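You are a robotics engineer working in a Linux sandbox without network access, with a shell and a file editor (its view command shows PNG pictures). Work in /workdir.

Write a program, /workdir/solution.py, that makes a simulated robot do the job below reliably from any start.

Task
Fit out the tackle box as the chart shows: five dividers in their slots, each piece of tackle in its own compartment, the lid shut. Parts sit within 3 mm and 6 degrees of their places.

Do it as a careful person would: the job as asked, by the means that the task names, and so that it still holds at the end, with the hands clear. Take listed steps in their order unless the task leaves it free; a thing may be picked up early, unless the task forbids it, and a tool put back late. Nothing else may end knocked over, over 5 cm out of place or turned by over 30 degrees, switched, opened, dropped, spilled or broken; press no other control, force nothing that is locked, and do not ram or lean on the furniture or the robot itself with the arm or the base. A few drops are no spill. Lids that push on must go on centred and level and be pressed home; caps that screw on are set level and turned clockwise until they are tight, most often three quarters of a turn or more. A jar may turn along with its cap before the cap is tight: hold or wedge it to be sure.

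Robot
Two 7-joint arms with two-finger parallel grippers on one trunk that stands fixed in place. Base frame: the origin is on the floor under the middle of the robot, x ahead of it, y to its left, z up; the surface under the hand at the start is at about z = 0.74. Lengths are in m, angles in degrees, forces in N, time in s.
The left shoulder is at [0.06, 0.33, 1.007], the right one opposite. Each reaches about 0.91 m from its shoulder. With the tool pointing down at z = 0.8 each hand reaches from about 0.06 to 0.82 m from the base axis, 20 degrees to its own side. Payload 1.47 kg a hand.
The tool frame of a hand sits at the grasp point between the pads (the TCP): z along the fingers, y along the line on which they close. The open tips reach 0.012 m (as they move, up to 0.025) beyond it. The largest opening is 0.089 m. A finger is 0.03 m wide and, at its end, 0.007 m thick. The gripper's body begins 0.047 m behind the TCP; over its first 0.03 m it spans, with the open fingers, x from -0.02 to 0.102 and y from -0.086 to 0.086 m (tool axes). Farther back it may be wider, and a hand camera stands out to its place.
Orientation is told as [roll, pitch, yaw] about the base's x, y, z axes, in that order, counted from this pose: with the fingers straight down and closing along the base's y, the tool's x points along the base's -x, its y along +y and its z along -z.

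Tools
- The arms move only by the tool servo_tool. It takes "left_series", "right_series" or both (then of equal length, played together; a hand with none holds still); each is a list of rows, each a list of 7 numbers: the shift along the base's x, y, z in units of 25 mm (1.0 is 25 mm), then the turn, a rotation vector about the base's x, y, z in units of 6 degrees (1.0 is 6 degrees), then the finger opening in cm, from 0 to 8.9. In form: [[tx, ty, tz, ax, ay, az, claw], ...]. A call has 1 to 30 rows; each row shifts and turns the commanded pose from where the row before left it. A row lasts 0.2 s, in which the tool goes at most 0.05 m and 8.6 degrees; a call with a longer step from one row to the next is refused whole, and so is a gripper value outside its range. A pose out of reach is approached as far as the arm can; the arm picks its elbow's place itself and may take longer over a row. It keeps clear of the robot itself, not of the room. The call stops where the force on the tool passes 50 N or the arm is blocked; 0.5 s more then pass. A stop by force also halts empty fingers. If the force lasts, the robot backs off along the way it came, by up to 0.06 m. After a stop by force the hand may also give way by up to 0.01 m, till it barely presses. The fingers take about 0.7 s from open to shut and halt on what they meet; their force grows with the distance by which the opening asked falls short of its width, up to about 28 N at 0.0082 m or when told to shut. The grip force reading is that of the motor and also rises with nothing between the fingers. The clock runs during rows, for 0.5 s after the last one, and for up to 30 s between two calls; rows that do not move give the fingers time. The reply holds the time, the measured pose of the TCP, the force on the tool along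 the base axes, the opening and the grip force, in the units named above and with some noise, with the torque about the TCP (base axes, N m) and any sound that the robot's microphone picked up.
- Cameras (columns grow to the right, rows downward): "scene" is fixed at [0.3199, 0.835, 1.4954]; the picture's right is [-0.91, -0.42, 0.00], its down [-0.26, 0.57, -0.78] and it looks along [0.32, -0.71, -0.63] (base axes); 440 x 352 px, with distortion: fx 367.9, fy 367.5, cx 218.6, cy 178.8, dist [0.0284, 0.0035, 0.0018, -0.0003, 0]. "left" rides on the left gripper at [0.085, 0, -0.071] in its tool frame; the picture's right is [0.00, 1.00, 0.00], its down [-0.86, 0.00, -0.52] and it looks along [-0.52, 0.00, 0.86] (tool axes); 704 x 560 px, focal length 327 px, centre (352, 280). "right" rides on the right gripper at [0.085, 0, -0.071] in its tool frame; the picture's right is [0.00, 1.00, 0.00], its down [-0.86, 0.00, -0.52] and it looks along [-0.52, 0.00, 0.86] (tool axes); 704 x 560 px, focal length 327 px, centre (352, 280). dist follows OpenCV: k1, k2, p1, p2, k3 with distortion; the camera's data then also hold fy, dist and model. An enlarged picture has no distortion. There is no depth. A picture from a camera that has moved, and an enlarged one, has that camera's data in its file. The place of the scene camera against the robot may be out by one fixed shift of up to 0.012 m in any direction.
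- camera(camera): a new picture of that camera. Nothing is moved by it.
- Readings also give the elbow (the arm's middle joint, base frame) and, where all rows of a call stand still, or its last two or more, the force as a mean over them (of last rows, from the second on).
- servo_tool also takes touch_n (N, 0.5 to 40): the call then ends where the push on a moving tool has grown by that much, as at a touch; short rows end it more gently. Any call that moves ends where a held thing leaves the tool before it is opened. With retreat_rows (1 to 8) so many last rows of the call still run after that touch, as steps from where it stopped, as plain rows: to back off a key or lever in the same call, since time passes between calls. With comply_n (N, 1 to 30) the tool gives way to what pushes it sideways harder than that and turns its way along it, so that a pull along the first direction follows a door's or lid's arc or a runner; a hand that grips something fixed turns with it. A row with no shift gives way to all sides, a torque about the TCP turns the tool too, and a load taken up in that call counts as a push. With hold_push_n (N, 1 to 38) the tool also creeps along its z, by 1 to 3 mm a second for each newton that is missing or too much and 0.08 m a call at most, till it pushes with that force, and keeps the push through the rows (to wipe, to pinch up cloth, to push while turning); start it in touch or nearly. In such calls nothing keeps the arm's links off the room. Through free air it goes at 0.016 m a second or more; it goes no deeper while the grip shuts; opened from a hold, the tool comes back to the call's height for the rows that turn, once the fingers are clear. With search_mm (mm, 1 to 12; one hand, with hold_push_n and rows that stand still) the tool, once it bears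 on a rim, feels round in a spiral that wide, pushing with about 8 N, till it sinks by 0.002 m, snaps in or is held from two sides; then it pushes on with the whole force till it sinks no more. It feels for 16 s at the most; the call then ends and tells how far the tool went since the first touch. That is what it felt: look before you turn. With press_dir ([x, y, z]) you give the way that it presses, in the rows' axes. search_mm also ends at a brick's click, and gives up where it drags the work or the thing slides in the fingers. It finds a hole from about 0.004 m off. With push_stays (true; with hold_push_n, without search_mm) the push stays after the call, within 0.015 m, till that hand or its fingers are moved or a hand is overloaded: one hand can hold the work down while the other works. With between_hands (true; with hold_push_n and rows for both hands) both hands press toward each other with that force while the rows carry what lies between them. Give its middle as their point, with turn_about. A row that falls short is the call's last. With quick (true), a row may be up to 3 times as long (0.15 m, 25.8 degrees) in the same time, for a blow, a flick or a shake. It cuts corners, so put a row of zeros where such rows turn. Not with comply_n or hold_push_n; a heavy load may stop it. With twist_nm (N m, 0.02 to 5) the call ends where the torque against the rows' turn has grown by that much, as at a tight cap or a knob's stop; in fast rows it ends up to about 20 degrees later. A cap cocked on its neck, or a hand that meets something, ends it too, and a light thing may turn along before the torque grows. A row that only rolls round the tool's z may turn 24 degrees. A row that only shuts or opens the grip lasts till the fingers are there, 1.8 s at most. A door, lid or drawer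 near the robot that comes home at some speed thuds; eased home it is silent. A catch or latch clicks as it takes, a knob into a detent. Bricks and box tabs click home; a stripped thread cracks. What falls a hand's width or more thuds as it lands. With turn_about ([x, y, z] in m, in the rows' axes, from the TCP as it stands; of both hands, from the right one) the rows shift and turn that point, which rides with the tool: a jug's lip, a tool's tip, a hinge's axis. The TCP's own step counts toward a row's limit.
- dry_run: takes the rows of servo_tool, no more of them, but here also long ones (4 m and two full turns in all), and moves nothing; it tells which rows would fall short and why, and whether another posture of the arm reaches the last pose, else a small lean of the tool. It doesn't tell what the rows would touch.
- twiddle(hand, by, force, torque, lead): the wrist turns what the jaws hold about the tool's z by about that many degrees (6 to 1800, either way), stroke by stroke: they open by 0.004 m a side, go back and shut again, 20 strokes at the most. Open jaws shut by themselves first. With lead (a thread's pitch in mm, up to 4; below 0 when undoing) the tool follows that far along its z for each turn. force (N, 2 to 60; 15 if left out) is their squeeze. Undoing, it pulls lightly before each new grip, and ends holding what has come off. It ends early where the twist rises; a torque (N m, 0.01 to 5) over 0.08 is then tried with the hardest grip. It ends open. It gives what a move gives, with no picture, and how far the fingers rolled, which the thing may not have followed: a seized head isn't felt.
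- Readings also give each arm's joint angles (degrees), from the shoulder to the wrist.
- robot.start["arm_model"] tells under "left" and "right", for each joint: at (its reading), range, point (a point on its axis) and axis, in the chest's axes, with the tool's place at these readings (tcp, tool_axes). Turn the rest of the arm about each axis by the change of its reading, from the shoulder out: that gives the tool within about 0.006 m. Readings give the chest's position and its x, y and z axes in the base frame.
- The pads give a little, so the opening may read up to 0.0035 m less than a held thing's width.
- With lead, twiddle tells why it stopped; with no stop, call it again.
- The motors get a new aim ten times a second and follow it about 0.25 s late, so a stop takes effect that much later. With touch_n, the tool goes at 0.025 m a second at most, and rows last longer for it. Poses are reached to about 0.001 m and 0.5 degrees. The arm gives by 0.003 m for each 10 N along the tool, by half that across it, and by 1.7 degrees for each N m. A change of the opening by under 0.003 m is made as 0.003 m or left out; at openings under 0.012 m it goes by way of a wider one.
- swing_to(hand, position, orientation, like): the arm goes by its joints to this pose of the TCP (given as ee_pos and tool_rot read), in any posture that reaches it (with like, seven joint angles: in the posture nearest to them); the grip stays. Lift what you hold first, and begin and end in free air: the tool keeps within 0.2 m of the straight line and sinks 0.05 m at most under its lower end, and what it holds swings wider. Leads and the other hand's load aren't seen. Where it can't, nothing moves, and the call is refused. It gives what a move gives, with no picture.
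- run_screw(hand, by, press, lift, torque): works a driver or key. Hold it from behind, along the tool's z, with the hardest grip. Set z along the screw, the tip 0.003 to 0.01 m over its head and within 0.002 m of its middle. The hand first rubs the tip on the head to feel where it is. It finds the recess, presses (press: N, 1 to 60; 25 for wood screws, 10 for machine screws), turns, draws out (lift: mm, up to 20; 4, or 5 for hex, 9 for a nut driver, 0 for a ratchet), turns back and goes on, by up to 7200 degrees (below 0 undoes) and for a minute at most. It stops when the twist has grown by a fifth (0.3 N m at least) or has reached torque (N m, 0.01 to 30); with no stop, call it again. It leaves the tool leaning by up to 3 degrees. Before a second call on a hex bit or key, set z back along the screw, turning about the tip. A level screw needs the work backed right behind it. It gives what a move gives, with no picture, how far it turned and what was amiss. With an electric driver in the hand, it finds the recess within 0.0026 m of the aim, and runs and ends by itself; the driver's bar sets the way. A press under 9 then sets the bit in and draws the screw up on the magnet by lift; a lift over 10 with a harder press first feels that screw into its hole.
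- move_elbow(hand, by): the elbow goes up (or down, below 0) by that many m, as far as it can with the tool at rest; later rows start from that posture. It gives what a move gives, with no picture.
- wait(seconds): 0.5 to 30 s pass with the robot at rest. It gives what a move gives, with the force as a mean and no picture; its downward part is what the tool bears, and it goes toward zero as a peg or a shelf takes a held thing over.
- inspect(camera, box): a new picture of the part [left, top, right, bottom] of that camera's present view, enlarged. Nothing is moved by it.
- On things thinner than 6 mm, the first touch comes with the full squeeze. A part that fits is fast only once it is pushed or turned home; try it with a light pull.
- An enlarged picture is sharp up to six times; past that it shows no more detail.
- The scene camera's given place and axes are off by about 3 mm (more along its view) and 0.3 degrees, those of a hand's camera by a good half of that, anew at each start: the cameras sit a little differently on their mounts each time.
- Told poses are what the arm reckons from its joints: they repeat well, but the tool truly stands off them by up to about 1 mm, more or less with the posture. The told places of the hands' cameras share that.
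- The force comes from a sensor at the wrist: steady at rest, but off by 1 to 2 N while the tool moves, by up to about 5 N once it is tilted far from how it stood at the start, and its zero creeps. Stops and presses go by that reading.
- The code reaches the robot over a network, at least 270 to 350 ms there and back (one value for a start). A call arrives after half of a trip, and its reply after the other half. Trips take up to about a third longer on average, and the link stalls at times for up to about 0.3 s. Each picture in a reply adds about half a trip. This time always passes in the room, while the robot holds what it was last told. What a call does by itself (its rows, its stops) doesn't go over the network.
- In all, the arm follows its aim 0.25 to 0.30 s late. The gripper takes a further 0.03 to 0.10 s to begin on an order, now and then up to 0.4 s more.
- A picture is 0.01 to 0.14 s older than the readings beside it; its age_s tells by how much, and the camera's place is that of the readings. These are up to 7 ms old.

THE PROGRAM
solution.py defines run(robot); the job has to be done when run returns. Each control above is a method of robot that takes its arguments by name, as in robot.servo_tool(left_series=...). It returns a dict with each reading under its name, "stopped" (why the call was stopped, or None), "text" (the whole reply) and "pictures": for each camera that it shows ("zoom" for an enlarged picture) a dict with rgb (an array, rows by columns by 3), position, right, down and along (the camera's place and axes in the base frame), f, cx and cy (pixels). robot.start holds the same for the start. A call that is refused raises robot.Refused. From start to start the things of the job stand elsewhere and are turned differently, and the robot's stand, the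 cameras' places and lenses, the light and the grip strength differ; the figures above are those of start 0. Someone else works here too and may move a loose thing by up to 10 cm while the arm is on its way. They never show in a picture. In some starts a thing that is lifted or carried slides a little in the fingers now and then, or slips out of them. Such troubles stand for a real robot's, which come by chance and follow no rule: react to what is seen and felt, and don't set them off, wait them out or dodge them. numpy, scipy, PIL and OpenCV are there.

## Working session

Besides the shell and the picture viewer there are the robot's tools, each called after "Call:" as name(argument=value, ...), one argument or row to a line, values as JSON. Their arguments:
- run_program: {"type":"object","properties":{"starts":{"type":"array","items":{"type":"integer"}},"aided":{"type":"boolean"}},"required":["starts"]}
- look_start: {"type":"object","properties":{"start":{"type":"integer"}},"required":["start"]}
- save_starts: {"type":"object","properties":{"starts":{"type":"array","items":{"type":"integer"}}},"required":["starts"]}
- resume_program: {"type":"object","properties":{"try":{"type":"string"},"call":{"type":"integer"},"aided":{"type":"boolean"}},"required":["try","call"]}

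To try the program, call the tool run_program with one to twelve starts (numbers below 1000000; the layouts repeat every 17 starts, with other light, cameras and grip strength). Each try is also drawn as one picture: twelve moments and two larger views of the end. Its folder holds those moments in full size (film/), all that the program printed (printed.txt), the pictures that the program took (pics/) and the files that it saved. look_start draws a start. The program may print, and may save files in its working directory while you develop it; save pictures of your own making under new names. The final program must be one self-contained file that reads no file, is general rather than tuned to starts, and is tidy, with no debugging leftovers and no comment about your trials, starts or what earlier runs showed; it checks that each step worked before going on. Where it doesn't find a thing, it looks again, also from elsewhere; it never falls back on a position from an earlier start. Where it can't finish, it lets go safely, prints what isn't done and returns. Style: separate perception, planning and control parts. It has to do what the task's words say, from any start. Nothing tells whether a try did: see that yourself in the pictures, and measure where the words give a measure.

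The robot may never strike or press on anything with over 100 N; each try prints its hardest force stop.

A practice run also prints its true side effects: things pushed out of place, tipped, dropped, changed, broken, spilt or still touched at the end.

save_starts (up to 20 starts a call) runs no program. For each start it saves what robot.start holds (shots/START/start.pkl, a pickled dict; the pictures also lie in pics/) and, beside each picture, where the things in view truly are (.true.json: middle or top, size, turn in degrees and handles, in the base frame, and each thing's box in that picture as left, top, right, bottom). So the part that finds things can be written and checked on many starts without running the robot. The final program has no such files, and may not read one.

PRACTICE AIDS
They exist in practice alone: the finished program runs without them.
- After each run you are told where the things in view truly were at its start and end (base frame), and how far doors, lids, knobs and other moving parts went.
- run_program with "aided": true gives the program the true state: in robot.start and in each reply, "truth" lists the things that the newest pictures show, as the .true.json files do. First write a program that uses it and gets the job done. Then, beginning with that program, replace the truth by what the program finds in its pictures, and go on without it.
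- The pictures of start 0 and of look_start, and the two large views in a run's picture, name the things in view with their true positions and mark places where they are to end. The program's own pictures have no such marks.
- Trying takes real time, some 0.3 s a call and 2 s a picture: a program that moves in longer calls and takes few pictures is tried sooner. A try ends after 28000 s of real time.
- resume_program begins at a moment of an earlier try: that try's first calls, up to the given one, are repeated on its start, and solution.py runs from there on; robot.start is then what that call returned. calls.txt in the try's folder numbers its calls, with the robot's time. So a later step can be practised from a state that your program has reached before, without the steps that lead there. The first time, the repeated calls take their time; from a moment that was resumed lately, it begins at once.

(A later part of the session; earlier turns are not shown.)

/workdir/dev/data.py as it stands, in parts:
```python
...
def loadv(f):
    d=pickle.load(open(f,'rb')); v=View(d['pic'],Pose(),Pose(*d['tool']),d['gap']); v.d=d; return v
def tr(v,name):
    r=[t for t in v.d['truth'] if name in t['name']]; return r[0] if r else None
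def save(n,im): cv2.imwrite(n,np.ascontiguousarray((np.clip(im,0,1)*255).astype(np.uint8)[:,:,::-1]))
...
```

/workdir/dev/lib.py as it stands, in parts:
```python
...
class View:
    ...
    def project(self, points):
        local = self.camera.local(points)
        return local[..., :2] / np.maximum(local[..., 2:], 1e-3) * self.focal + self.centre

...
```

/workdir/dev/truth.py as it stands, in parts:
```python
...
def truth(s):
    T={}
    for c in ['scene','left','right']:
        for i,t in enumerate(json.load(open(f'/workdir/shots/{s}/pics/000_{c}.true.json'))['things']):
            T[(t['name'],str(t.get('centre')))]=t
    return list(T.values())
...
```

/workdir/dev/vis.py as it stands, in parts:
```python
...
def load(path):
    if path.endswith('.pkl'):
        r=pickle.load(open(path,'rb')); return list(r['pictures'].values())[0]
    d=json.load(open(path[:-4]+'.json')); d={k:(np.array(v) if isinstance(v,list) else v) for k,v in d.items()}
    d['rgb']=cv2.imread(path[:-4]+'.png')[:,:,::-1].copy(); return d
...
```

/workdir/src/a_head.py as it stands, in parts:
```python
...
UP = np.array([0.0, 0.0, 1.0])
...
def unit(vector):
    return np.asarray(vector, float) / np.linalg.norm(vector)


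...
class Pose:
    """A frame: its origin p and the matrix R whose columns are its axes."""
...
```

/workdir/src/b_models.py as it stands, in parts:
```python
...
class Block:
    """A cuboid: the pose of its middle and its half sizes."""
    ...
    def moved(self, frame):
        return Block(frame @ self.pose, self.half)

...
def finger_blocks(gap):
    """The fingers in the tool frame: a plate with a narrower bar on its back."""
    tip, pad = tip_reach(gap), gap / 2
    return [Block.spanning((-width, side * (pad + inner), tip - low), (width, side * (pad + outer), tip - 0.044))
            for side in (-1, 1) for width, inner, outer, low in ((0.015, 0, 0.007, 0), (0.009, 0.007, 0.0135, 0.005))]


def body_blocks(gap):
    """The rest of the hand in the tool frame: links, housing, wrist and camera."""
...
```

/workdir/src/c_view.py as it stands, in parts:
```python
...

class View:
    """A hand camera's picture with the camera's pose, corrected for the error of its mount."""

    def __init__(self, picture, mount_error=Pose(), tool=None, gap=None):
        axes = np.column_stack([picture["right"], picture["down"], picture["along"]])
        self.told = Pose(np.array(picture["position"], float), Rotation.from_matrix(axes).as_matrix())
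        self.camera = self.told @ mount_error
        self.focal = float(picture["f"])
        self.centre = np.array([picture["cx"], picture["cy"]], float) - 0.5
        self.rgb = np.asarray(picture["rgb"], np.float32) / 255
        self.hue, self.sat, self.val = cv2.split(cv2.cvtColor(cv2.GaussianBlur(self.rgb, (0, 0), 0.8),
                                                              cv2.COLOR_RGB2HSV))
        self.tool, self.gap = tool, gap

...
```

```bash
cd /workdir; cat src/d_box.py src/j_plan.py src/m_control.py; cat dev/build.sh dev/util.py dev/data.py dev/e4.py dev/wb.py
```

```text
# ---- The box ---------------------------------------------------------------------------------------------------------

def rim_stations():
    """Points on the middle lines of the walls' tops, clear of the ribs, and the directions across those lines."""
    long_walls = grid(lane_x(np.arange(LANES + 1) - 0.5), slot_y(np.arange(SLOTS + 1) + 0.5), [-0.008, 0.008])
    end_walls = grid(lane_x(np.arange(LANES)), np.array([-1, 1]) * (BOX_HALF[1] - WALL / 2), [-0.016, 0, 0.016])
    points = [(x, y + along, 0) for x, y, along in long_walls] + [(x + along, y, 0) for x, y, along in end_walls]
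    across = [(1, 0, 0)] * len(long_walls) + [(0, 1, 0)] * len(end_walls)
    return np.array(points, float), np.array(across, float)


RIM_POINTS, RIM_ACROSS = rim_stations()


def box_green(view):
    return view.colour((60, 170), (0.12, 0.75), (0.08, 1))


def rim_brightness(view):
    """An image in which the walls' tops stand out from both the walls' sides and the wood around."""
    return view.rgb[..., 1] - 0.45 * view.rgb[..., 0]


def search_box(view, middle, reach, yaws, cell=0.0015):
    """The pose near a given middle at which the pattern of the walls' tops fits the picture best."""
    brightness, green = np.log(np.maximum(rim_brightness(view), 0.02)), box_green(view)
    steps = np.arange(-reach - 0.13, reach + 0.13, cell)
    plane = np.pad(grid(steps, steps), ((0, 0), (0, 1))).reshape(len(steps), len(steps), 3)
    wall, size = round(WALL / cell), np.round(2 * BOX_HALF / cell).astype(int)
    best = (-np.inf, None)
    for yaw in yaws:
        points = level_pose(*middle[:2], RIM_Z, yaw).apply(plane)
        level, inside = view.sample(brightness, points), view.sample(green, points)
        score = 0.15 * ndimage.uniform_filter(inside, size)
        for axis, walls in enumerate((np.unique(RIM_POINTS[RIM_ACROSS[:, k] > 0, k]) for k in (0, 1))):
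            ridge = level - (np.roll(level, wall, axis) + np.roll(level, -wall, axis)) / 2
            lines = ndimage.uniform_filter1d(np.clip(ridge, -0.3, 0.3) * inside, size[1 - axis], 1 - axis)
            score = score + sum(np.roll(lines, -round(offset / cell), axis) for offset in walls) / len(walls)
        score[np.abs(plane).max(-1) > reach] = -np.inf
        index = np.unravel_index(score.argmax(), score.shape)
        if score[index] > best[0]:
            best = (score[index], Pose(points[index], spin(yaw)))
    return best[1]


def measure_rim(view, box, reach):
    """Which rim stations are found within reach of where they are expected, and at which pixels."""
    step, half = 0.0001, round(WALL / 2 / 0.0001)
    offsets = np.arange(-reach - WALL, reach + WALL + step / 2, step)
    along = RIM_ACROSS[:, [1, 0, 2]]
    points = (RIM_POINTS[:, None, None] + RIM_ACROSS[:, None, None] * offsets[:, None, None]
              + along[:, None, None] * np.linspace(-0.004, 0.004, 7)[:, None])
    profile = view.sample(rim_brightness(view), box.apply(points), np.nan).mean(2)
    slope = ndimage.gaussian_filter1d(profile, 2, axis=1, order=1)
    response = np.nan_to_num(slope[:, half:-3 * half] - slope[:, 3 * half:-half])
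    peak = response.argmax(1)
    found = box.apply(RIM_POINTS + RIM_ACROSS * offsets[2 * half + peak][:, None])
    good = (peak > 0) & (peak < response.shape[1] - 1) & (response.max(1) > 0.002) & np.isfinite(profile).all(1)
    return good & (view.sample(box_green(view), found) > 0.5), view.project(found)


def rim_misfit(view, box, good, pixels):
    """How far, in mm, the found stations lie off the walls of a box at that pose."""
    return 1000 * ((box.local(view.on_level(pixels, box.p[2])) - RIM_POINTS) * RIM_ACROSS).sum(1)[good]


def fit_box(view, guess):
    """The box's pose refined from a close guess, or None where too little of the rim agrees."""
    values = np.array([*guess.p * 1000, guess.yaw])

    def pose(v):
        return level_pose(*v[:3] / 1000, v[3])

    for reach in (0.004, 0.002, 0.001):
        good, pixels = measure_rim(view, pose(values), reach)
        if good.sum() < 12:
            return None
        values = least_squares(lambda v: np.append(rim_misfit(view, pose(v), good, pixels), (v[2] - RIM_Z * 1000) / 10),
                               values, loss="cauchy", f_scale=reach * 250).x
    agree = RIM_POINTS[good][np.abs(rim_misfit(view, pose(values), good, pixels)) < 0.5]
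    at_ends = np.abs(agree[:, 1]) > BOX_HALF[1] - WALL
    if len(agree) < 22 or at_ends.sum() < 3 or len(np.unique(agree[~at_ends, 0])) < 3:
        return None
    return pose(values)


def find_box(view):
    """The box's pose from the whole picture, or None."""
    mask = cv2.morphologyEx((box_green(view) & (view.sat > 0.2)).astype(np.uint8), cv2.MORPH_OPEN, np.ones((7, 7)))
    _, _, stats, middles = cv2.connectedComponentsWithStats(mask)
    for index in 1 + np.argsort(-stats[1:, cv2.CC_STAT_AREA])[:2]:
        rough = search_box(view, view.on_level(middles[index], RIM_Z - 0.01), 0.09, np.arange(-45, 46, 2.0))
        box = fit_box(view, rough)
        if box is not None:
            return box
    return None


def calibrate_mount(views, boxes):
    """The camera's mount error that makes several views of the box agree, and the box's pose."""
    measured = [measure_rim(view, box, 0.001) for view, box in zip(views, boxes)]

    def unpack(v):
        return Pose(v[:3] / 1000, turn(v[3:6])), level_pose(v[6] / 1000, v[7] / 1000, RIM_Z, v[8])

    def misfit(v):
        error, box = unpack(v)
        for view in views:
            view.camera = view.told @ error
        parts = [rim_misfit(view, box, *found) for view, found in zip(views, measured)]
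        return np.concatenate(parts + [v[:3] / 10, v[3:6] * 2])

    start = np.array([0, 0, 0, 0, 0, 0, *boxes[0].p[:2] * 1000, boxes[0].yaw])
    rough = least_squares(misfit, start, loss="soft_l1", f_scale=0.5).x
    return unpack(least_squares(misfit, rough, loss="cauchy", f_scale=0.4).x)


# ======================================================================================================================
# Planning
# ======================================================================================================================

@dataclass(frozen=True, eq=False)
class Reach:
    """What one arm can reach, from its model."""
    shoulder: np.ndarray
    length: float
    wrist_back: float
    wrist_aside: float
    sign: int

    @staticmethod
    def of(readings, side):
        model = readings["arm_model"][side]
        points = np.array(model["point"])
        wrist = Pose(np.array(model["tcp"]), np.array(model["tool_axes"]).T).local(points[5])
        length = np.linalg.norm(points[3] - points[1]) + np.linalg.norm(points[5] - points[3])
        return Reach(points[1] + readings["chest position"], length, -wrist[2], np.hypot(*wrist[:2]),
                     1 if side == "left" else -1)

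    def spare(self, tool):
        """How much farther the arm could stretch at that pose."""
        shoulder = tool.local(self.shoulder)
        return self.length - np.hypot(shoulder[2] + self.wrist_back, np.hypot(*shoulder[:2]) - self.wrist_aside)

    def middle_yaw(self, tool):
        """The yaw at which the last joint is in the middle of its range of nearly one turn."""
        return heading(tool.p - self.wrist_back * tool.R[:, 2] - self.shoulder) + 180 * self.sign

    def spare_turn(self, tool):
        """How far the tool's yaw is from where the last joint's range ends."""
        return 180 - abs(wrap(lean_and_yaw(tool.R)[1] - self.middle_yaw(tool)))


@lru_cache(maxsize=None)
def _hand_points(gap_mm):
    gap = gap_mm / 1000
    return (np.concatenate([block.surface(0.004) for block in finger_blocks(gap)]),
            np.concatenate([block.surface(0.014) for block in body_blocks(gap)]))


def clearance(points, obstacles):
    """The least distance of the points from the obstacles; below 0 where they overlap."""
    middle = points.mean(0)
    radius = np.linalg.norm(points - middle, axis=1).max()
    least = 0.1
    for obstacle in obstacles:
        if obstacle.distance(middle) - radius < least:
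            least = min(least, obstacle.distance(points).min())
    return float(least)


def finger_clearance(tool, gap, obstacles):
    return clearance(tool.apply(_hand_points(round(gap * 1000))[0]), obstacles)


def body_clearance(tool, gap, obstacles):
    return clearance(tool.apply(_hand_points(round(gap * 1000))[1]), obstacles)


def hand_clearance(tool, gap, obstacles):
    return min(finger_clearance(tool, gap, obstacles), body_clearance(tool, gap, obstacles))


# ======================================================================================================================
# Control
# ======================================================================================================================

ROW_SHIFT, ROW_TURN, MAX_ROWS = 0.025, 6.0, 30
WIDE_OPEN = 0.0888


class Rig:
    """The robot with its latest readings."""

    def __init__(self, robot):
        self.robot = robot
        self.readings = dict(robot.start)

    def call(self, control, **arguments):
        reply = getattr(self.robot, control)(**arguments)
        self.readings.update(reply)
        return reply


class Hand:
    """One arm with its gripper and camera."""

    def __init__(self, rig, side):
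        self.rig, self.side = rig, side
        self.sign = 1 if side == "left" else -1
        self.reach = Reach.of(rig.readings, side)
        self.mount_error = Pose()
        self.asked_gap = WIDE_OPEN

    def reading(self, name):
        return self.rig.readings[f"{self.side}_{name}"]

    @property
    def pose(self):
        angles = Rotation.from_euler("xyz", self.reading("tool_rot"), degrees=True)
        return Pose(np.array(self.reading("ee_pos"), float), angles.as_matrix() @ FINGERS_DOWN)

    @property
    def gap(self):
        return float(self.reading("finger_gap"))

    @property
    def force(self):
        return np.array(self.reading("ft_force"), float)

    @property
    def wound_yaw(self):
        """The tool's yaw, counted on through full turns as the last joint counts it."""
        expected = heading(self.pose.p - self.reading("elbow")) + self.sign * (180 + self.reading("joint angles")[6])
        return expected + wrap(lean_and_yaw(self.pose.R)[1] - expected)

    def look(self, at=None, zoom=1.0):
        """A new picture; with a zoom, of the part of the view round a point."""
        if at is None:
            picture = self.rig.call("camera", camera=self.side)["pictures"][self.side]
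        else:
            whole = self.rig.robot.start["pictures"][self.side]
            size = np.array(whole["rgb"].shape[1::-1])
            local = (self.pose @ CAMERA).local(at)
            corner = np.clip(local[:2] / local[2] * whole["f"] + size / 2 - size / zoom / 2, 0, size - size / zoom)
            box = [int(value) for value in (*corner, *(corner + size / zoom))]
            picture = self.rig.call("inspect", camera=self.side, box=box)["pictures"]["zoom"]
        return View(picture, self.mount_error, self.pose, self.gap)

    def rows(self, goals, gap, step, turn_step=8.0):
        """Rows for straight moves through the goals, which turn the way round that the last joint allows."""
        rows, start, yaw_0 = [], self.pose, self.wound_yaw
        for goal in goals:
            lean_0, (lean_1, yaw_1) = lean_and_yaw(start.R)[0], lean_and_yaw(goal.R)
            yaw_1 = yaw_0 + wrap(yaw_1 - yaw_0)
            middle = self.reach.middle_yaw(goal)
            if abs(yaw_1 - middle) > 200 or (abs(yaw_1 - middle) > 180 and abs(yaw_1 - yaw_0) > 100):
                yaw_1 = middle + wrap(yaw_1 - middle)
            angle = np.hypot(np.linalg.norm(lean_1 - lean_0), yaw_1 - yaw_0) + 0.1 * abs(yaw_1 - yaw_0)
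            count = int(np.ceil(max(np.linalg.norm(goal.p - start.p) / step, angle / turn_step, 1)))
            turns = [turn(lean_0 + t * (lean_1 - lean_0)) @ spin(yaw_0 + t * (yaw_1 - yaw_0))
                     for t in np.linspace(0, 1, count + 1)]
            shift = (goal.p - start.p) / count / ROW_SHIFT
            rows += [[*map(float, shift), *map(float, turn_vector(b @ a.T) / ROW_TURN), 100 * float(gap)]
                     for a, b in zip(turns, turns[1:])]
            start, yaw_0 = goal, yaw_1
        return rows

    def play(self, rows, **options):
        for first in range(0, len(rows), MAX_ROWS):
            reply = self.rig.call("servo_tool", **{f"{self.side}_series": rows[first:first + MAX_ROWS]}, **options)
            if reply["stopped"]:
                return reply["stopped"]
        return None

    def move(self, *goals, gap=None, step=0.04, **options):
        self.asked_gap = self.asked_gap if gap is None else gap
        return self.play(self.rows(goals, self.asked_gap, step), **options)

    def grip(self, gap):
        self.asked_gap = gap
        return self.play([[0, 0, 0, 0, 0, 0, 100 * float(gap)]])

#!/bin/bash
# build.sh [extra files]: library -> dev/lib.py ; library + extra -> solution.py
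cd /workdir; cat src/*.py > dev/lib.py
if [ "$1" == "lib" ]; then exit; fi
cat src/*.py "$@" > solution.py

import pickle
def T(rig,name):
    return [t for t in rig.readings['truth'] if name in t['name']]
def show(h,tag=''):
    r=h.rig.readings
    print(tag,h.side[0],r[h.side+'_ee_pos'],r[h.side+'_tool_rot'],'F',r[h.side+'_ft_force'],'gap',h.gap,r[h.side+'_grip_force'],'j7',r[h.side+'_joint angles'][6],[l[:90] for l in r['text'].split('\n') if not l.startswith(('left','right','chest','t:'))] or '')
def calib(H,box):
    views=[]
    for yaw,pitch in ((0,0),(60,10),(130,0)):
        H.move(tool_pose(box.apply([-0.04,0.04*H.sign,0.17]),yaw*H.sign,pitch))
        views.append(H.look())
    H.mount_error,box=calibrate_mount(views,[fit_box(v,search_box(v,box.p,0.015,[box.yaw])) for v in views])
    print('cal',H.mount_error.p.round(4),turn_vector(H.mount_error.R).round(2),box.p.round(4),round(box.yaw,2))
    return box
def keep(name,v,**k):
    pickle.dump(dict(pic=dict(rgb=(v.rgb*255).round().astype(np.uint8),position=v.camera.p,right=v.camera.R[:,0],down=v.camera.R[:,1],along=v.camera.R[:,2],f=v.focal,cx=v.centre[0]+.5,cy=v.centre[1]+.5),tool=(v.tool.p,v.tool.R),gap=v.gap,**k),open(name+'.pkl','wb'))
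import sys,glob,pickle; sys.path.insert(0,'/workdir/dev')
from lib import *
def loadv(f):
    d=pickle.load(open(f,'rb')); v=View(d['pic'],Pose(),Pose(*d['tool']),d['gap']); v.d=d; return v
def tr(v,name):
    r=[t for t in v.d['truth'] if name in t['name']]; return r[0] if r else None
def save(n,im): cv2.imwrite(n,np.ascontiguousarray((np.clip(im,0,1)*255).astype(np.uint8)[:,:,::-1]))
NAMES=['minnow','pencil','crank','popper','sinker','tub','float','spool']
def rectv(v,c,yaw,w,h,res):
    u,t=np.meshgrid((np.arange(int(w/res))+.5)*res-w/2,(np.arange(int(h/res))+.5)*res-h/2)
    X=level_pose(*c,yaw).apply(np.stack([u,-t,0*u],-1)); q=v.project(X).astype(np.float32)
    return cv2.remap(v.rgb,q[...,0],q[...,1],cv2.INTER_CUBIC)
def run(robot):
    rig=Rig(robot); L=Hand(rig,'left'); R=Hand(rig,'right')
    TR={}
    def upd():
        for t in rig.readings['truth']:
            if 'yellow' not in t['name']: TR[t['name']]=t
    upd()
    L.move(tool_pose([.45,.10,1.05],0)); v=L.look(); box=find_box(v); upd()
    keep('Ls0',v,truth=rig.readings['truth'])
    L.move(tool_pose([.42,.33,1.0],10)); 
    box=calib(R,box)
    for k,(x,y,yaw) in enumerate(((.36,-.16,-20),(.36,-.40,-30),(.56,-.40,-30),(.56,-.2,-20))):
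        R.move(tool_pose([x,y,1.0],yaw)); v=R.look(); upd(); keep(f'Rs{k}',v,truth=rig.readings['truth'],box=(box.p,box.R))
    obs=lid_blocks(box)+[Block.spanning([*-BOX_HALF,-.04],[*BOX_HALF,0],box)]
    for name in ['minnow','pencil','crank','popper','sinker','tub','float','spool']:
        t=[t for n,t in TR.items() if name in n][0]; c=np.array(t['centre'])
        used=[]
        for k,want in enumerate((t['yaw']+70,t['yaw'])):
            C=[]
            for dy in (0,15,-15,30,-30,45,-45,60,-60):
              for flip in (0,180):
                for pitch in (0,-15,15,-30,30):
                  for roll in (0,-15,15):
                    g=tool_pose(c,want+dy+flip,pitch,roll); g=g.shifted(-g.R[:,2]*0.09)
                    if R.reach.spare(g)<0.015 or R.reach.spare_turn(g)<15: continue
                    C.append((abs(dy)+abs(pitch)+2*abs(roll)+abs(wrap(want+dy+flip-R.wound_yaw))*.02,g))
            C.sort(key=lambda a:a[0])
            g=next((g for _,g in C if hand_clearance(g,0.0888,obs)>0.02),None)
            if g is None: print('no view',name); continue
            def safe(p):
                q=p.at_height(0.96); d=q.p-R.reach.shoulder; d[2]=0; n=np.linalg.norm(d)
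                return q.shifted(-d/n*max(0,n-0.6))
            near=max(np.linalg.norm((x.p-lid_frame(box,125).apply([-.1,-.1,0]))[:2]) <0.2 for x in (g,R.pose))
            R.move(*([safe(R.pose),safe(g),g] if near else [g]),step=0.048)
            v=R.look(); upd(); keep(f'{name}{k}',v,truth=rig.readings['truth'],box=(box.p,box.R))
            if np.linalg.norm(R.pose.p-g.p)>0.003: show(R,name)
    R.move(safe(R.pose),tool_pose([.4,-.4,1.0],-30))
    box=calib(L,box)
    for k,(x,y,yaw,pitch) in enumerate(((box.p[0]-.08,.28,10,0),(box.p[0]-0.02,box.p[1]+.27,10,-20))):
        L.move(tool_pose([x,y,1.0],yaw,pitch)); v=L.look(); keep(f'Ls{k+1}',v,truth=rig.readings['truth'],box=(box.p,box.R))
    D=T(rig,'yellow divider')
    for k in (0,2):
        d=D[k]; g=tool_pose(np.array(d['centre'])+[0,0,0.09],d['yaw']+90+90*k); L.move(g); keep(f'div{k}',L.look(),truth=rig.readings['truth'],box=(box.p,box.R))
import sys; sys.path.insert(0,'dev')
from data import *
from vis import load
from truth import truth
import collections
def white_of(rgb):
    rgb=cv2.GaussianBlur(rgb.astype(np.float32)/255,(0,0),1.5).reshape(-1,3); hi=rgb.max(1); lo=rgb.min(1)
    w=np.median(rgb[(hi>0.35)&(hi<0.95)&(lo>0.78*hi)],0); return w/w.mean()
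for s in (0,1,4,6):
    print(s,'start',white_of(load(f'shots/{s}/pics/000_right.png')['rgb']).round(3),[tuple(white_of(pickle.load(open(f'runs/007_start{s}/{n}.pkl','rb'))['pic']['rgb']).round(2).tolist()) for n in ('Rs0','Rs1','Rs2','float0')])
S=collections.defaultdict(list)
for s in range(17):
    for cam in ['left','right']:
        p=load(f'shots/{s}/pics/000_{cam}.png'); w=white_of(p['rgb']); p['rgb']=p['rgb']/w
        v=View(p)
        for t in truth(s):
            c=np.array(t['centre']); n=t['name']
            if 'lid' in n or 'board' in n or 'box' in n: continue
            F=level_pose(*c,t['yaw']); L={n:(0,0,0.003)}
            if 'float' in n: L={'float tip':(0.02,0,0.002),'float white':(0.006,0,0.002)}
            if 'popper' in n: L={n:(0,0,0.003),'popper white':(-0.034,0,0)}
            if 'spool' in n: L={n:(0.013,0,0.008)}
            for k,o in L.items():
                q=v.project(F.apply(o))
                if 3<q[0]<700 and 3<q[1]<325:
                    i,j=int(round(q[1])),int(round(q[0])); S[k].append((wrap(v.hue[i,j]-60)+60,v.sat[i,j],v.val[i,j]))
        b=[t for t in truth(s) if t['name']=='tackle box'][0]
        X=np.pad(grid(np.linspace(-.16,-.1,6),np.linspace(-.1,.3,12)),((0,0),(0,1)))+[*b['centre'][:2],.74]
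        q=v.project(X); q=q[(q[:,0]>3)&(q[:,0]<700)&(q[:,1]>3)&(q[:,1]<325)].astype(int)
        S['table']+=[(v.hue[j,i],v.sat[j,i],v.val[j,i]) for i,j in q]
        X=level_pose(*b['centre'][:2],.77,b['yaw']).apply(np.pad(grid(np.linspace(-.1,.1,9),np.linspace(-.07,.07,9)),((0,0),(0,1))))
        q=v.project(X); q=q[(q[:,0]>3)&(q[:,0]<700)&(q[:,1]>3)&(q[:,1]<325)].astype(int)
        S['box']+=[(v.hue[j,i],v.sat[j,i],v.val[j,i]) for i,j in q]
for k,v in S.items():
    v=np.array(v); P=[2,15,50,85,98]
    print(k,len(v),'H',np.percentile(v[:,0],P).round(),'S',np.percentile(v[:,1],P).round(2),'V',np.percentile(v[:,2],P).round(2))
```

View /workdir/start0/pics/000_scene.png

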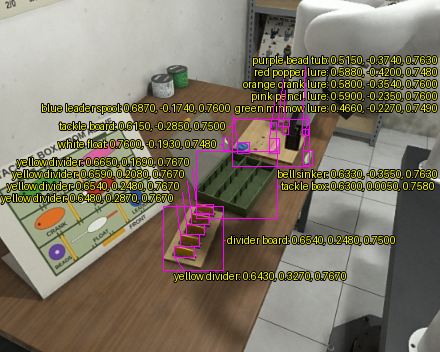

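```bash
cd /workdir; cat dev/tk.py dev/vis.py dev/truth.py; python dev/tk.py dev/a.png 4 0.6 runs/007_start0/{minnow,pencil,crank,popper,sinker,tub,float,spool}0.pkl runs/007_start0/Rs{0,1,2,3}.pkl; python - <<'E'
import sys; sys.path.insert(0,'dev')
from truth import truth
for t in truth(0): print(t)
E
```

```text
import sys,pickle,cv2,numpy as np
out=sys.argv[1]; cols=int(sys.argv[2]); sc=float(sys.argv[3]); ims=[]
for f in sys.argv[4:]:
    im=pickle.load(open(f,'rb'))['pic']['rgb'][:,:,::-1]; im=cv2.resize(im,(int(704*sc),int(560*sc)),interpolation=cv2.INTER_AREA if sc<1 else cv2.INTER_CUBIC)
    cv2.putText(im,f.split('/')[-1][:-4],(5,18),0,0.55,(0,255,255),1); ims.append(im)
while len(ims)%cols: ims.append(np.zeros_like(ims[0]))
cv2.imwrite(out,np.vstack([np.hstack(ims[i:i+cols]) for i in range(0,len(ims),cols)]))
import numpy as np, cv2, pickle, json
def load(path):
    if path.endswith('.pkl'):
        r=pickle.load(open(path,'rb')); return list(r['pictures'].values())[0]
    d=json.load(open(path[:-4]+'.json')); d={k:(np.array(v) if isinstance(v,list) else v) for k,v in d.items()}
    d['rgb']=cv2.imread(path[:-4]+'.png')[:,:,::-1].copy(); return d
def proj(p,X):
    M=np.array([p['right'],p['down'],p['along']]); c=(np.asarray(X)-p['position'])@M.T
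    return np.stack([p['f']*c[...,0]/c[...,2]+p['cx'],p['f']*c[...,1]/c[...,2]+p['cy']],-1)
def rect(p,c,yaw,z,w,h,res):
    u,v=np.meshgrid((np.arange(int(w/res))+.5)*res-w/2,(np.arange(int(h/res))+.5)*res-h/2)
    a=np.radians(yaw); X=np.stack([c[0]+u*np.cos(a)+v*np.sin(a),c[1]+u*np.sin(a)-v*np.cos(a),np.full_like(u,z)],-1)
    q=(proj(p,X)-0.5).astype(np.float32)
    return cv2.remap(p['rgb'],q[...,0],q[...,1],cv2.INTER_CUBIC)
def save(n,im): cv2.imwrite(n,np.ascontiguousarray(im[:,:,::-1]))
import json
def truth(s):
    T={}
    for c in ['scene','left','right']:
        for i,t in enumerate(json.load(open(f'/workdir/shots/{s}/pics/000_{c}.true.json'))['things']):
            T[(t['name'],str(t.get('centre')))]=t
    return list(T.values())
if __name__=='__main__':
  for s in range(17):
    print('---',s)
    nd=0
    for t in truth(s):
        if 'divider'==t['name'].split()[-1]:
            nd+=1
            if nd>1: continue
        print('  ',t['name'],t.get('centre'),t.get('size') if s<1 or 'board' in t['name'] or 'box' in t['name'] or 'div' in t['name'] else '',t.get('yaw'),t.get('tilt'),{a:b for a,b in t.items() if a not in('name','centre','size','yaw','tilt','foot_top_z','box')} or '')
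{'name': 'tackle box', 'centre': [0.63, 0.005, 0.758], 'size': [0.232, 0.165, 0.036], 'yaw': -94.0, 'tilt': 0, 'foot_top_z': [0.74, 0.776], 'box': [537, 243, 704, 385]}
{'name': 'yellow divider', 'centre': [0.643, 0.327, 0.767], 'size': [0.003, 0.05, 0.031], 'yaw': -82.0, 'tilt': 0, 'foot_top_z': [0.752, 0.783]}
{'name': 'yellow divider', 'centre': [0.648, 0.287, 0.767], 'size': [0.003, 0.05, 0.031], 'yaw': -82.0, 'tilt': 0, 'foot_top_z': [0.752, 0.783]}
{'name': 'yellow divider', 'centre': [0.654, 0.248, 0.767], 'size': [0.003, 0.05, 0.031], 'yaw': -82.0, 'tilt': 0, 'foot_top_z': [0.752, 0.783]}
{'name': 'yellow divider', 'centre': [0.659, 0.208, 0.767], 'size': [0.003, 0.05, 0.031], 'yaw': -82.0, 'tilt': 0, 'foot_top_z': [0.752, 0.783]}
{'name': 'yellow divider', 'centre': [0.665, 0.169, 0.767], 'size': [0.003, 0.05, 0.031], 'yaw': -82.0, 'tilt': 0, 'foot_top_z': [0.752, 0.783]}
{'name': 'green minnow lure', 'centre': [0.466, -0.227, 0.749], 'size': [0.09, 0.021, 0.016], 'yaw': -89.0, 'tilt': 134, 'foot_top_z': [0.735, 0.764], 'box': [446, 162, 552, 187]}
{'name': 'pink pencil lure', 'centre': [0.59, -0.235, 0.76], 'size': [0.092, 0.021, 0.016], 'yaw': -90.0, 'tilt': 0, 'foot_top_z': [0.752, 0.768], 'box': [424, 283, 514, 302]}
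{'name': 'orange crank lure', 'centre': [0.58, -0.354, 0.76], 'size': [0.054, 0.025, 0.016], 'yaw': -90.0, 'tilt': 0, 'foot_top_z': [0.752, 0.768], 'box': [333, 273, 387, 296]}
{'name': 'red popper lure', 'centre': [0.588, -0.42, 0.748], 'size': [0.08, 0.023, 0.016], 'yaw': -178.0, 'tilt': 0, 'foot_top_z': [0.74, 0.756], 'box': [292, 250, 314, 318]}
{'name': 'bell sinker', 'centre': [0.633, -0.355, 0.763], 'size': [0.023, 0.023, 0.023], 'yaw': -90.0, 'tilt': 0, 'foot_top_z': [0.752, 0.775], 'box': [349, 312, 369, 335]}
{'name': 'purple bead tub', 'centre': [0.515, -0.374, 0.763], 'size': [0.026, 0.026, 0.022], 'yaw': 89.0, 'tilt': 0, 'foot_top_z': [0.752, 0.774], 'box': [327, 213, 355, 246]}
{'name': 'white float', 'centre': [0.76, -0.193, 0.748], 'size': [0.1, 0.017, 0.018], 'yaw': 115.0, 'tilt': 19, 'foot_top_z': [0.73, 0.765], 'box': [438, 382, 475, 396]}
{'name': 'blue leader spool', 'centre': [0.687, -0.174, 0.76], 'size': [0.042, 0.042, 0.016], 'yaw': 151.0, 'tilt': 0, 'foot_top_z': [0.752, 0.768]}
{'name': 'tackle board', 'centre': [0.615, -0.285, 0.75], 'size': [0.23, 0.22, 0.019], 'yaw': -90.0, 'tilt': 0, 'foot_top_z': [0.74, 0.759], 'box': [315, 212, 548, 373]}
{'name': 'divider board', 'centre': [0.654, 0.248, 0.75], 'size': [0.2, 0.1, 0.02], 'yaw': -82.0, 'tilt': 0, 'foot_top_z': [0.74, 0.76]}
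```

View /workdir/dev/a.png

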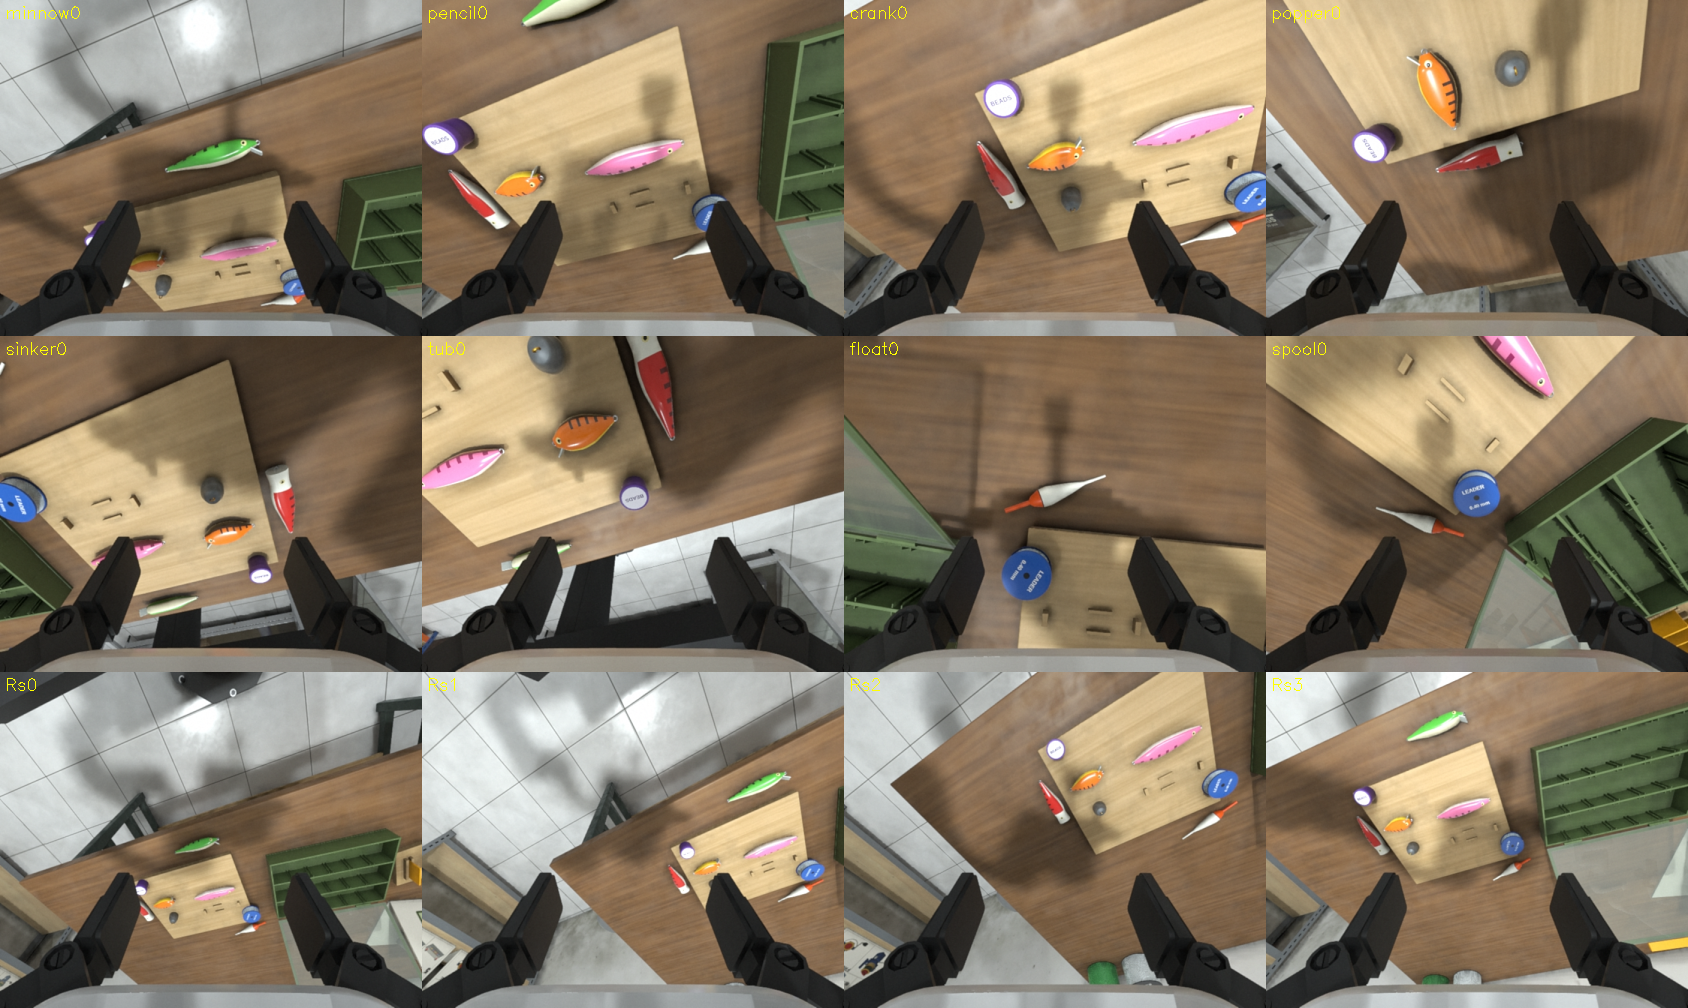

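```bash
cd /workdir; python - <<'E'
import sys; sys.path.insert(0,'dev')
from data import *
ims=[]
for s in (0,1,4,6):
    v=loadv(f'runs/007_start{s}/Ls2.pkl'); ims.append(v.rgb[::-1,::-1])
save('dev/a.png',np.vstack([np.hstack(ims[:2]),np.hstack(ims[2:])]))
E
ls runs/003_start5 runs/006_start10 runs/005_start2 runs/004_start5
```

```text
runs/003_start5:
box1.pkl
box2.pkl
box2z.pkl
box3.pkl
box4.pkl
box5.pkl
calls.txt
chart.pkl
div1.pkl
div2.pkl
film
film.png
grip1.pkl
grip2.pkl
grip3.pkl
pics
printed.txt
solution.py
t1.pkl
t2.pkl

runs/004_start5:
calls.txt
film
film.png
pics
printed.txt
solution.py

runs/005_start2:
calls.txt
film
film.png
g0.pkl
g1.pkl
g2.pkl
pics
printed.txt
solution.py

runs/006_start10:
after0.pkl
after1.pkl
calls.txt
film
film.png
heldL0.pkl
heldL1.pkl
heldR0.pkl
heldR1.pkl
hover0.pkl
hover1.pkl
lidside.pkl
pics
printed.txt
shut.pkl
solution.py
survey.pkl
```

View /workdir/dev/a.png

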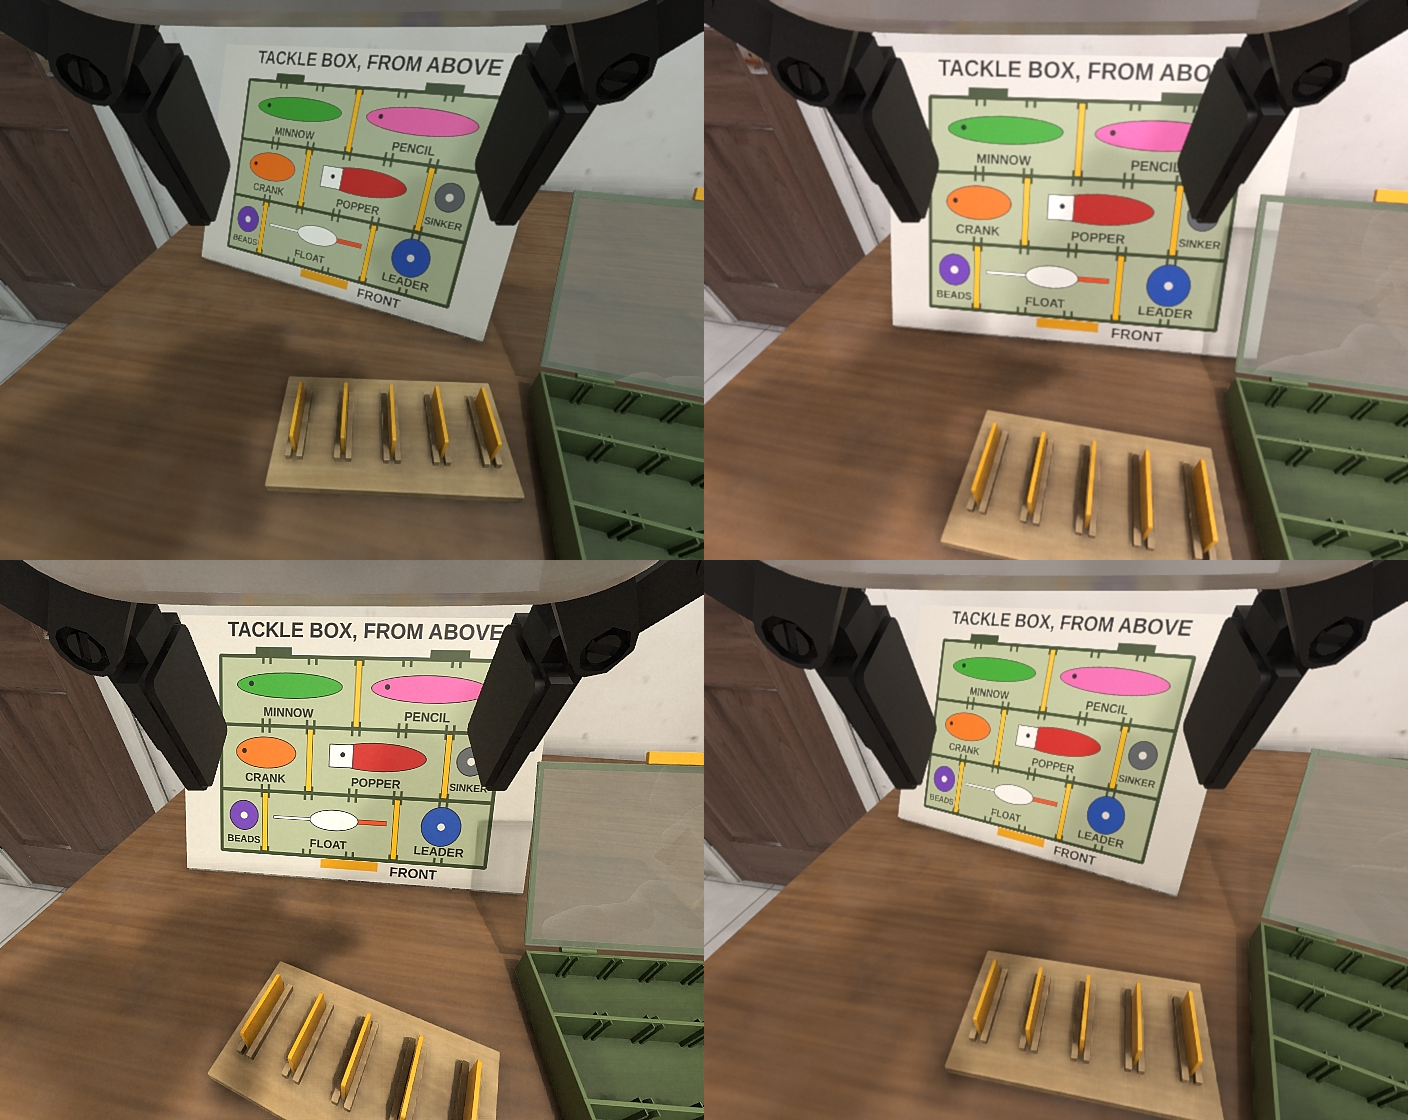

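```bash
cd /workdir; python - <<'E'
import re
s=open('src/c_view.py').read()
s=s.replace('''class View:
    """A hand camera's picture with the camera's pose, corrected for the error of its mount."""

    def __init__(self, picture, mount_error=Pose(), tool=None, gap=None):
''','''def white_point(picture):
    """A camera's colour cast, from the pale parts of one of its pictures."""
    rgb = cv2.GaussianBlur(np.asarray(picture["rgb"], np.float32) / 255, (0, 0), 1.5).reshape(-1, 3)
    high, low = rgb.max(1), rgb.min(1)
    pale = rgb[(high > 0.35) & (high < 0.95) & (low > 0.78 * high)]
    white = np.median(pale, 0) if len(pale) > 500 else np.ones(3, np.float32)
    return white / white.mean()


class View:
    """A hand camera's picture with the camera's pose, corrected for its colour cast and the error of its mount."""

    def __init__(self, picture, mount_error=Pose(), white=1.0, hands=()):
''')
s=s.replace('''np.float32) / 255
        self.hue''','''np.float32) / 255 / white
        self.hue''').replace("self.tool, self.gap = tool, gap","self.hands = list(hands)")
open('src/c_view.py','w').write(s)
s=open('dev/data.py').read()
s=s.replace('''    d=pickle.load(open(f,'rb')); v=View(d['pic'],Pose(),Pose(*d['tool']),d['gap']); v.d=d; return v''','''    d=pickle.load(open(f,'rb'))
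    if 'white' in d: w=d['white']
    else:
        s=int(f.split('_start')[1].split('/')[0]); n=f.split('/')[-1]
        w=white_point(load(f'/workdir/shots/{s}/pics/000_'+('left' if n.startswith(('Ls','div','hover','heldL')) else 'right')+'.png'))
    if 'hands' in d: hands=[Block(Pose(p,R),h) for p,R,h in d['hands']]
    else: hands=[b.moved(Pose(*d['tool'])) for b in finger_blocks(d['gap'])+body_blocks(d['gap'])]
    v=View(d['pic'],Pose(),w,hands); v.d=d; return v''').replace("from lib import *","from lib import *\nfrom vis import load")
open('dev/data.py','w').write(s)
E
dev/build.sh lib; python - <<'E'
import sys; sys.path.insert(0,'dev')
from data import *
rows=[]
for s,n in ((0,'pencil0'),(1,'Rs3'),(4,'sinker0'),(6,'div0')):
    v=loadv(f'runs/007_start{s}/{n}.pkl')
    h=cv2.applyColorMap(np.clip((v.hue-10)/40*255,0,255).astype(np.uint8),cv2.COLORMAP_JET)[...,::-1]/255
    sa=cv2.applyColorMap(np.clip(v.sat*255,0,255).astype(np.uint8),cv2.COLORMAP_JET)[...,::-1]/255
    rows.append(np.hstack([v.rgb,h,sa])[:420])
save('dev/a.png',cv2.resize(np.vstack(rows),None,fx=.75,fy=.75,interpolation=cv2.INTER_AREA))
E
```

```text
(no output)
```

View /workdir/dev/a.png

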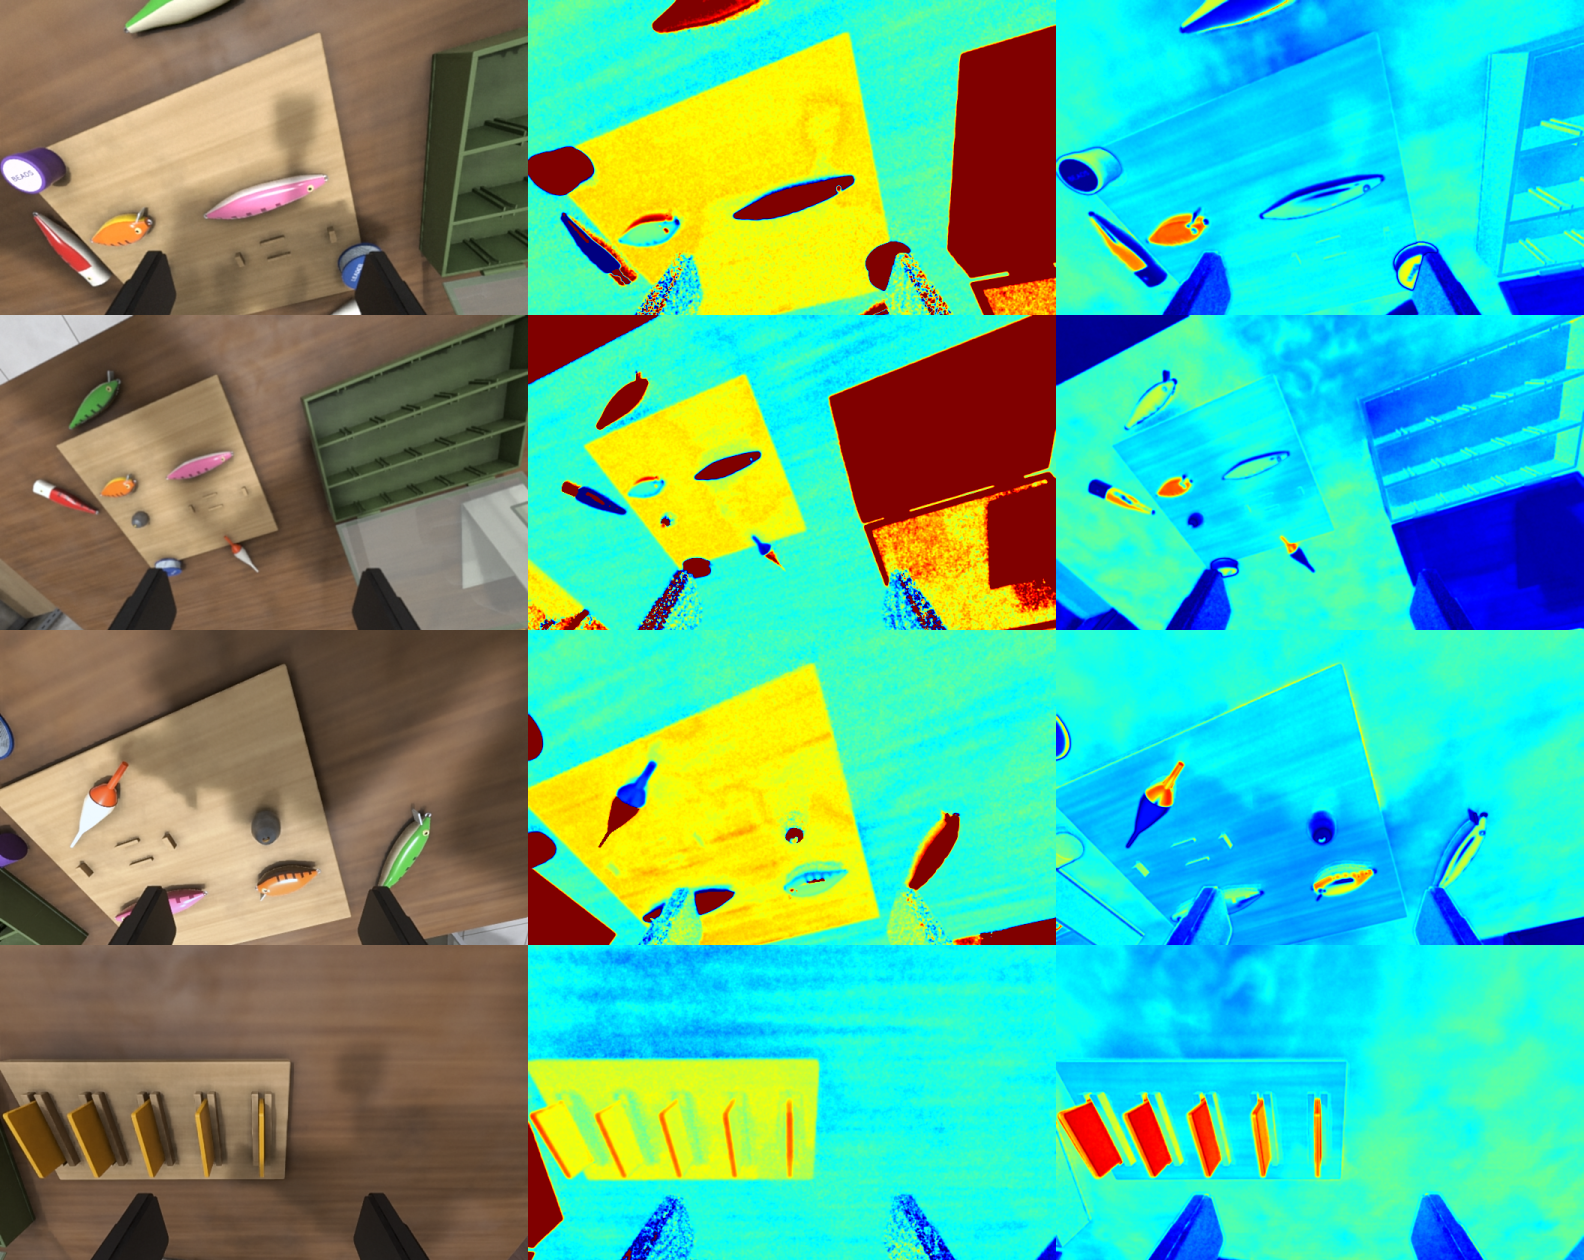

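```bash
cd /workdir; python - <<'E'
import sys; sys.path.insert(0,'dev')
from data import *
rows=[]
for name in ('sinker','tub','spool'):
    C=[]
    for s in (0,1,4,6):
        for f in glob.glob(f'runs/007_start{s}/*.pkl'):
            if '/L' in f or 'div' in f: continue
            v=loadv(f); t=tr(v,name)
            if t is None: continue
            c=np.array(t['centre']); q=v.project(c); d=c-v.camera.p
            if not(40<q[0]<660 and 40<q[1]<310) or np.linalg.norm(d)>0.26: continue
            e=unit(d); r=unit(np.cross(e,UP)); dn=np.cross(e,r)
            u,w=np.meshgrid(np.linspace(-.03,.03,240),np.linspace(-.03,.03,240))
            q=v.project(c+u[...,None]*r+w[...,None]*dn).astype(np.float32)
            im=cv2.remap(v.rgb.astype(np.float32),q[...,0],q[...,1],cv2.INTER_CUBIC); el=np.degrees(np.arcsin(-e[2]))
            cv2.putText(im,f'{s} el{el:.0f} t{t["tilt"]}',(3,14),0,.5,(1,1,0),1); C.append((el,s,im))
    C.sort(key=lambda a:a[0]); out=[]; n={}
    for e,s,im in C:
        if n.get(s,0)<2: out.append(im); n[s]=n.get(s,0)+1
    rows.append(np.hstack((out+[out[0]*0]*7)[:7]))
save('dev/a.png',np.vstack(rows))
E
```

```text
(no output)
```

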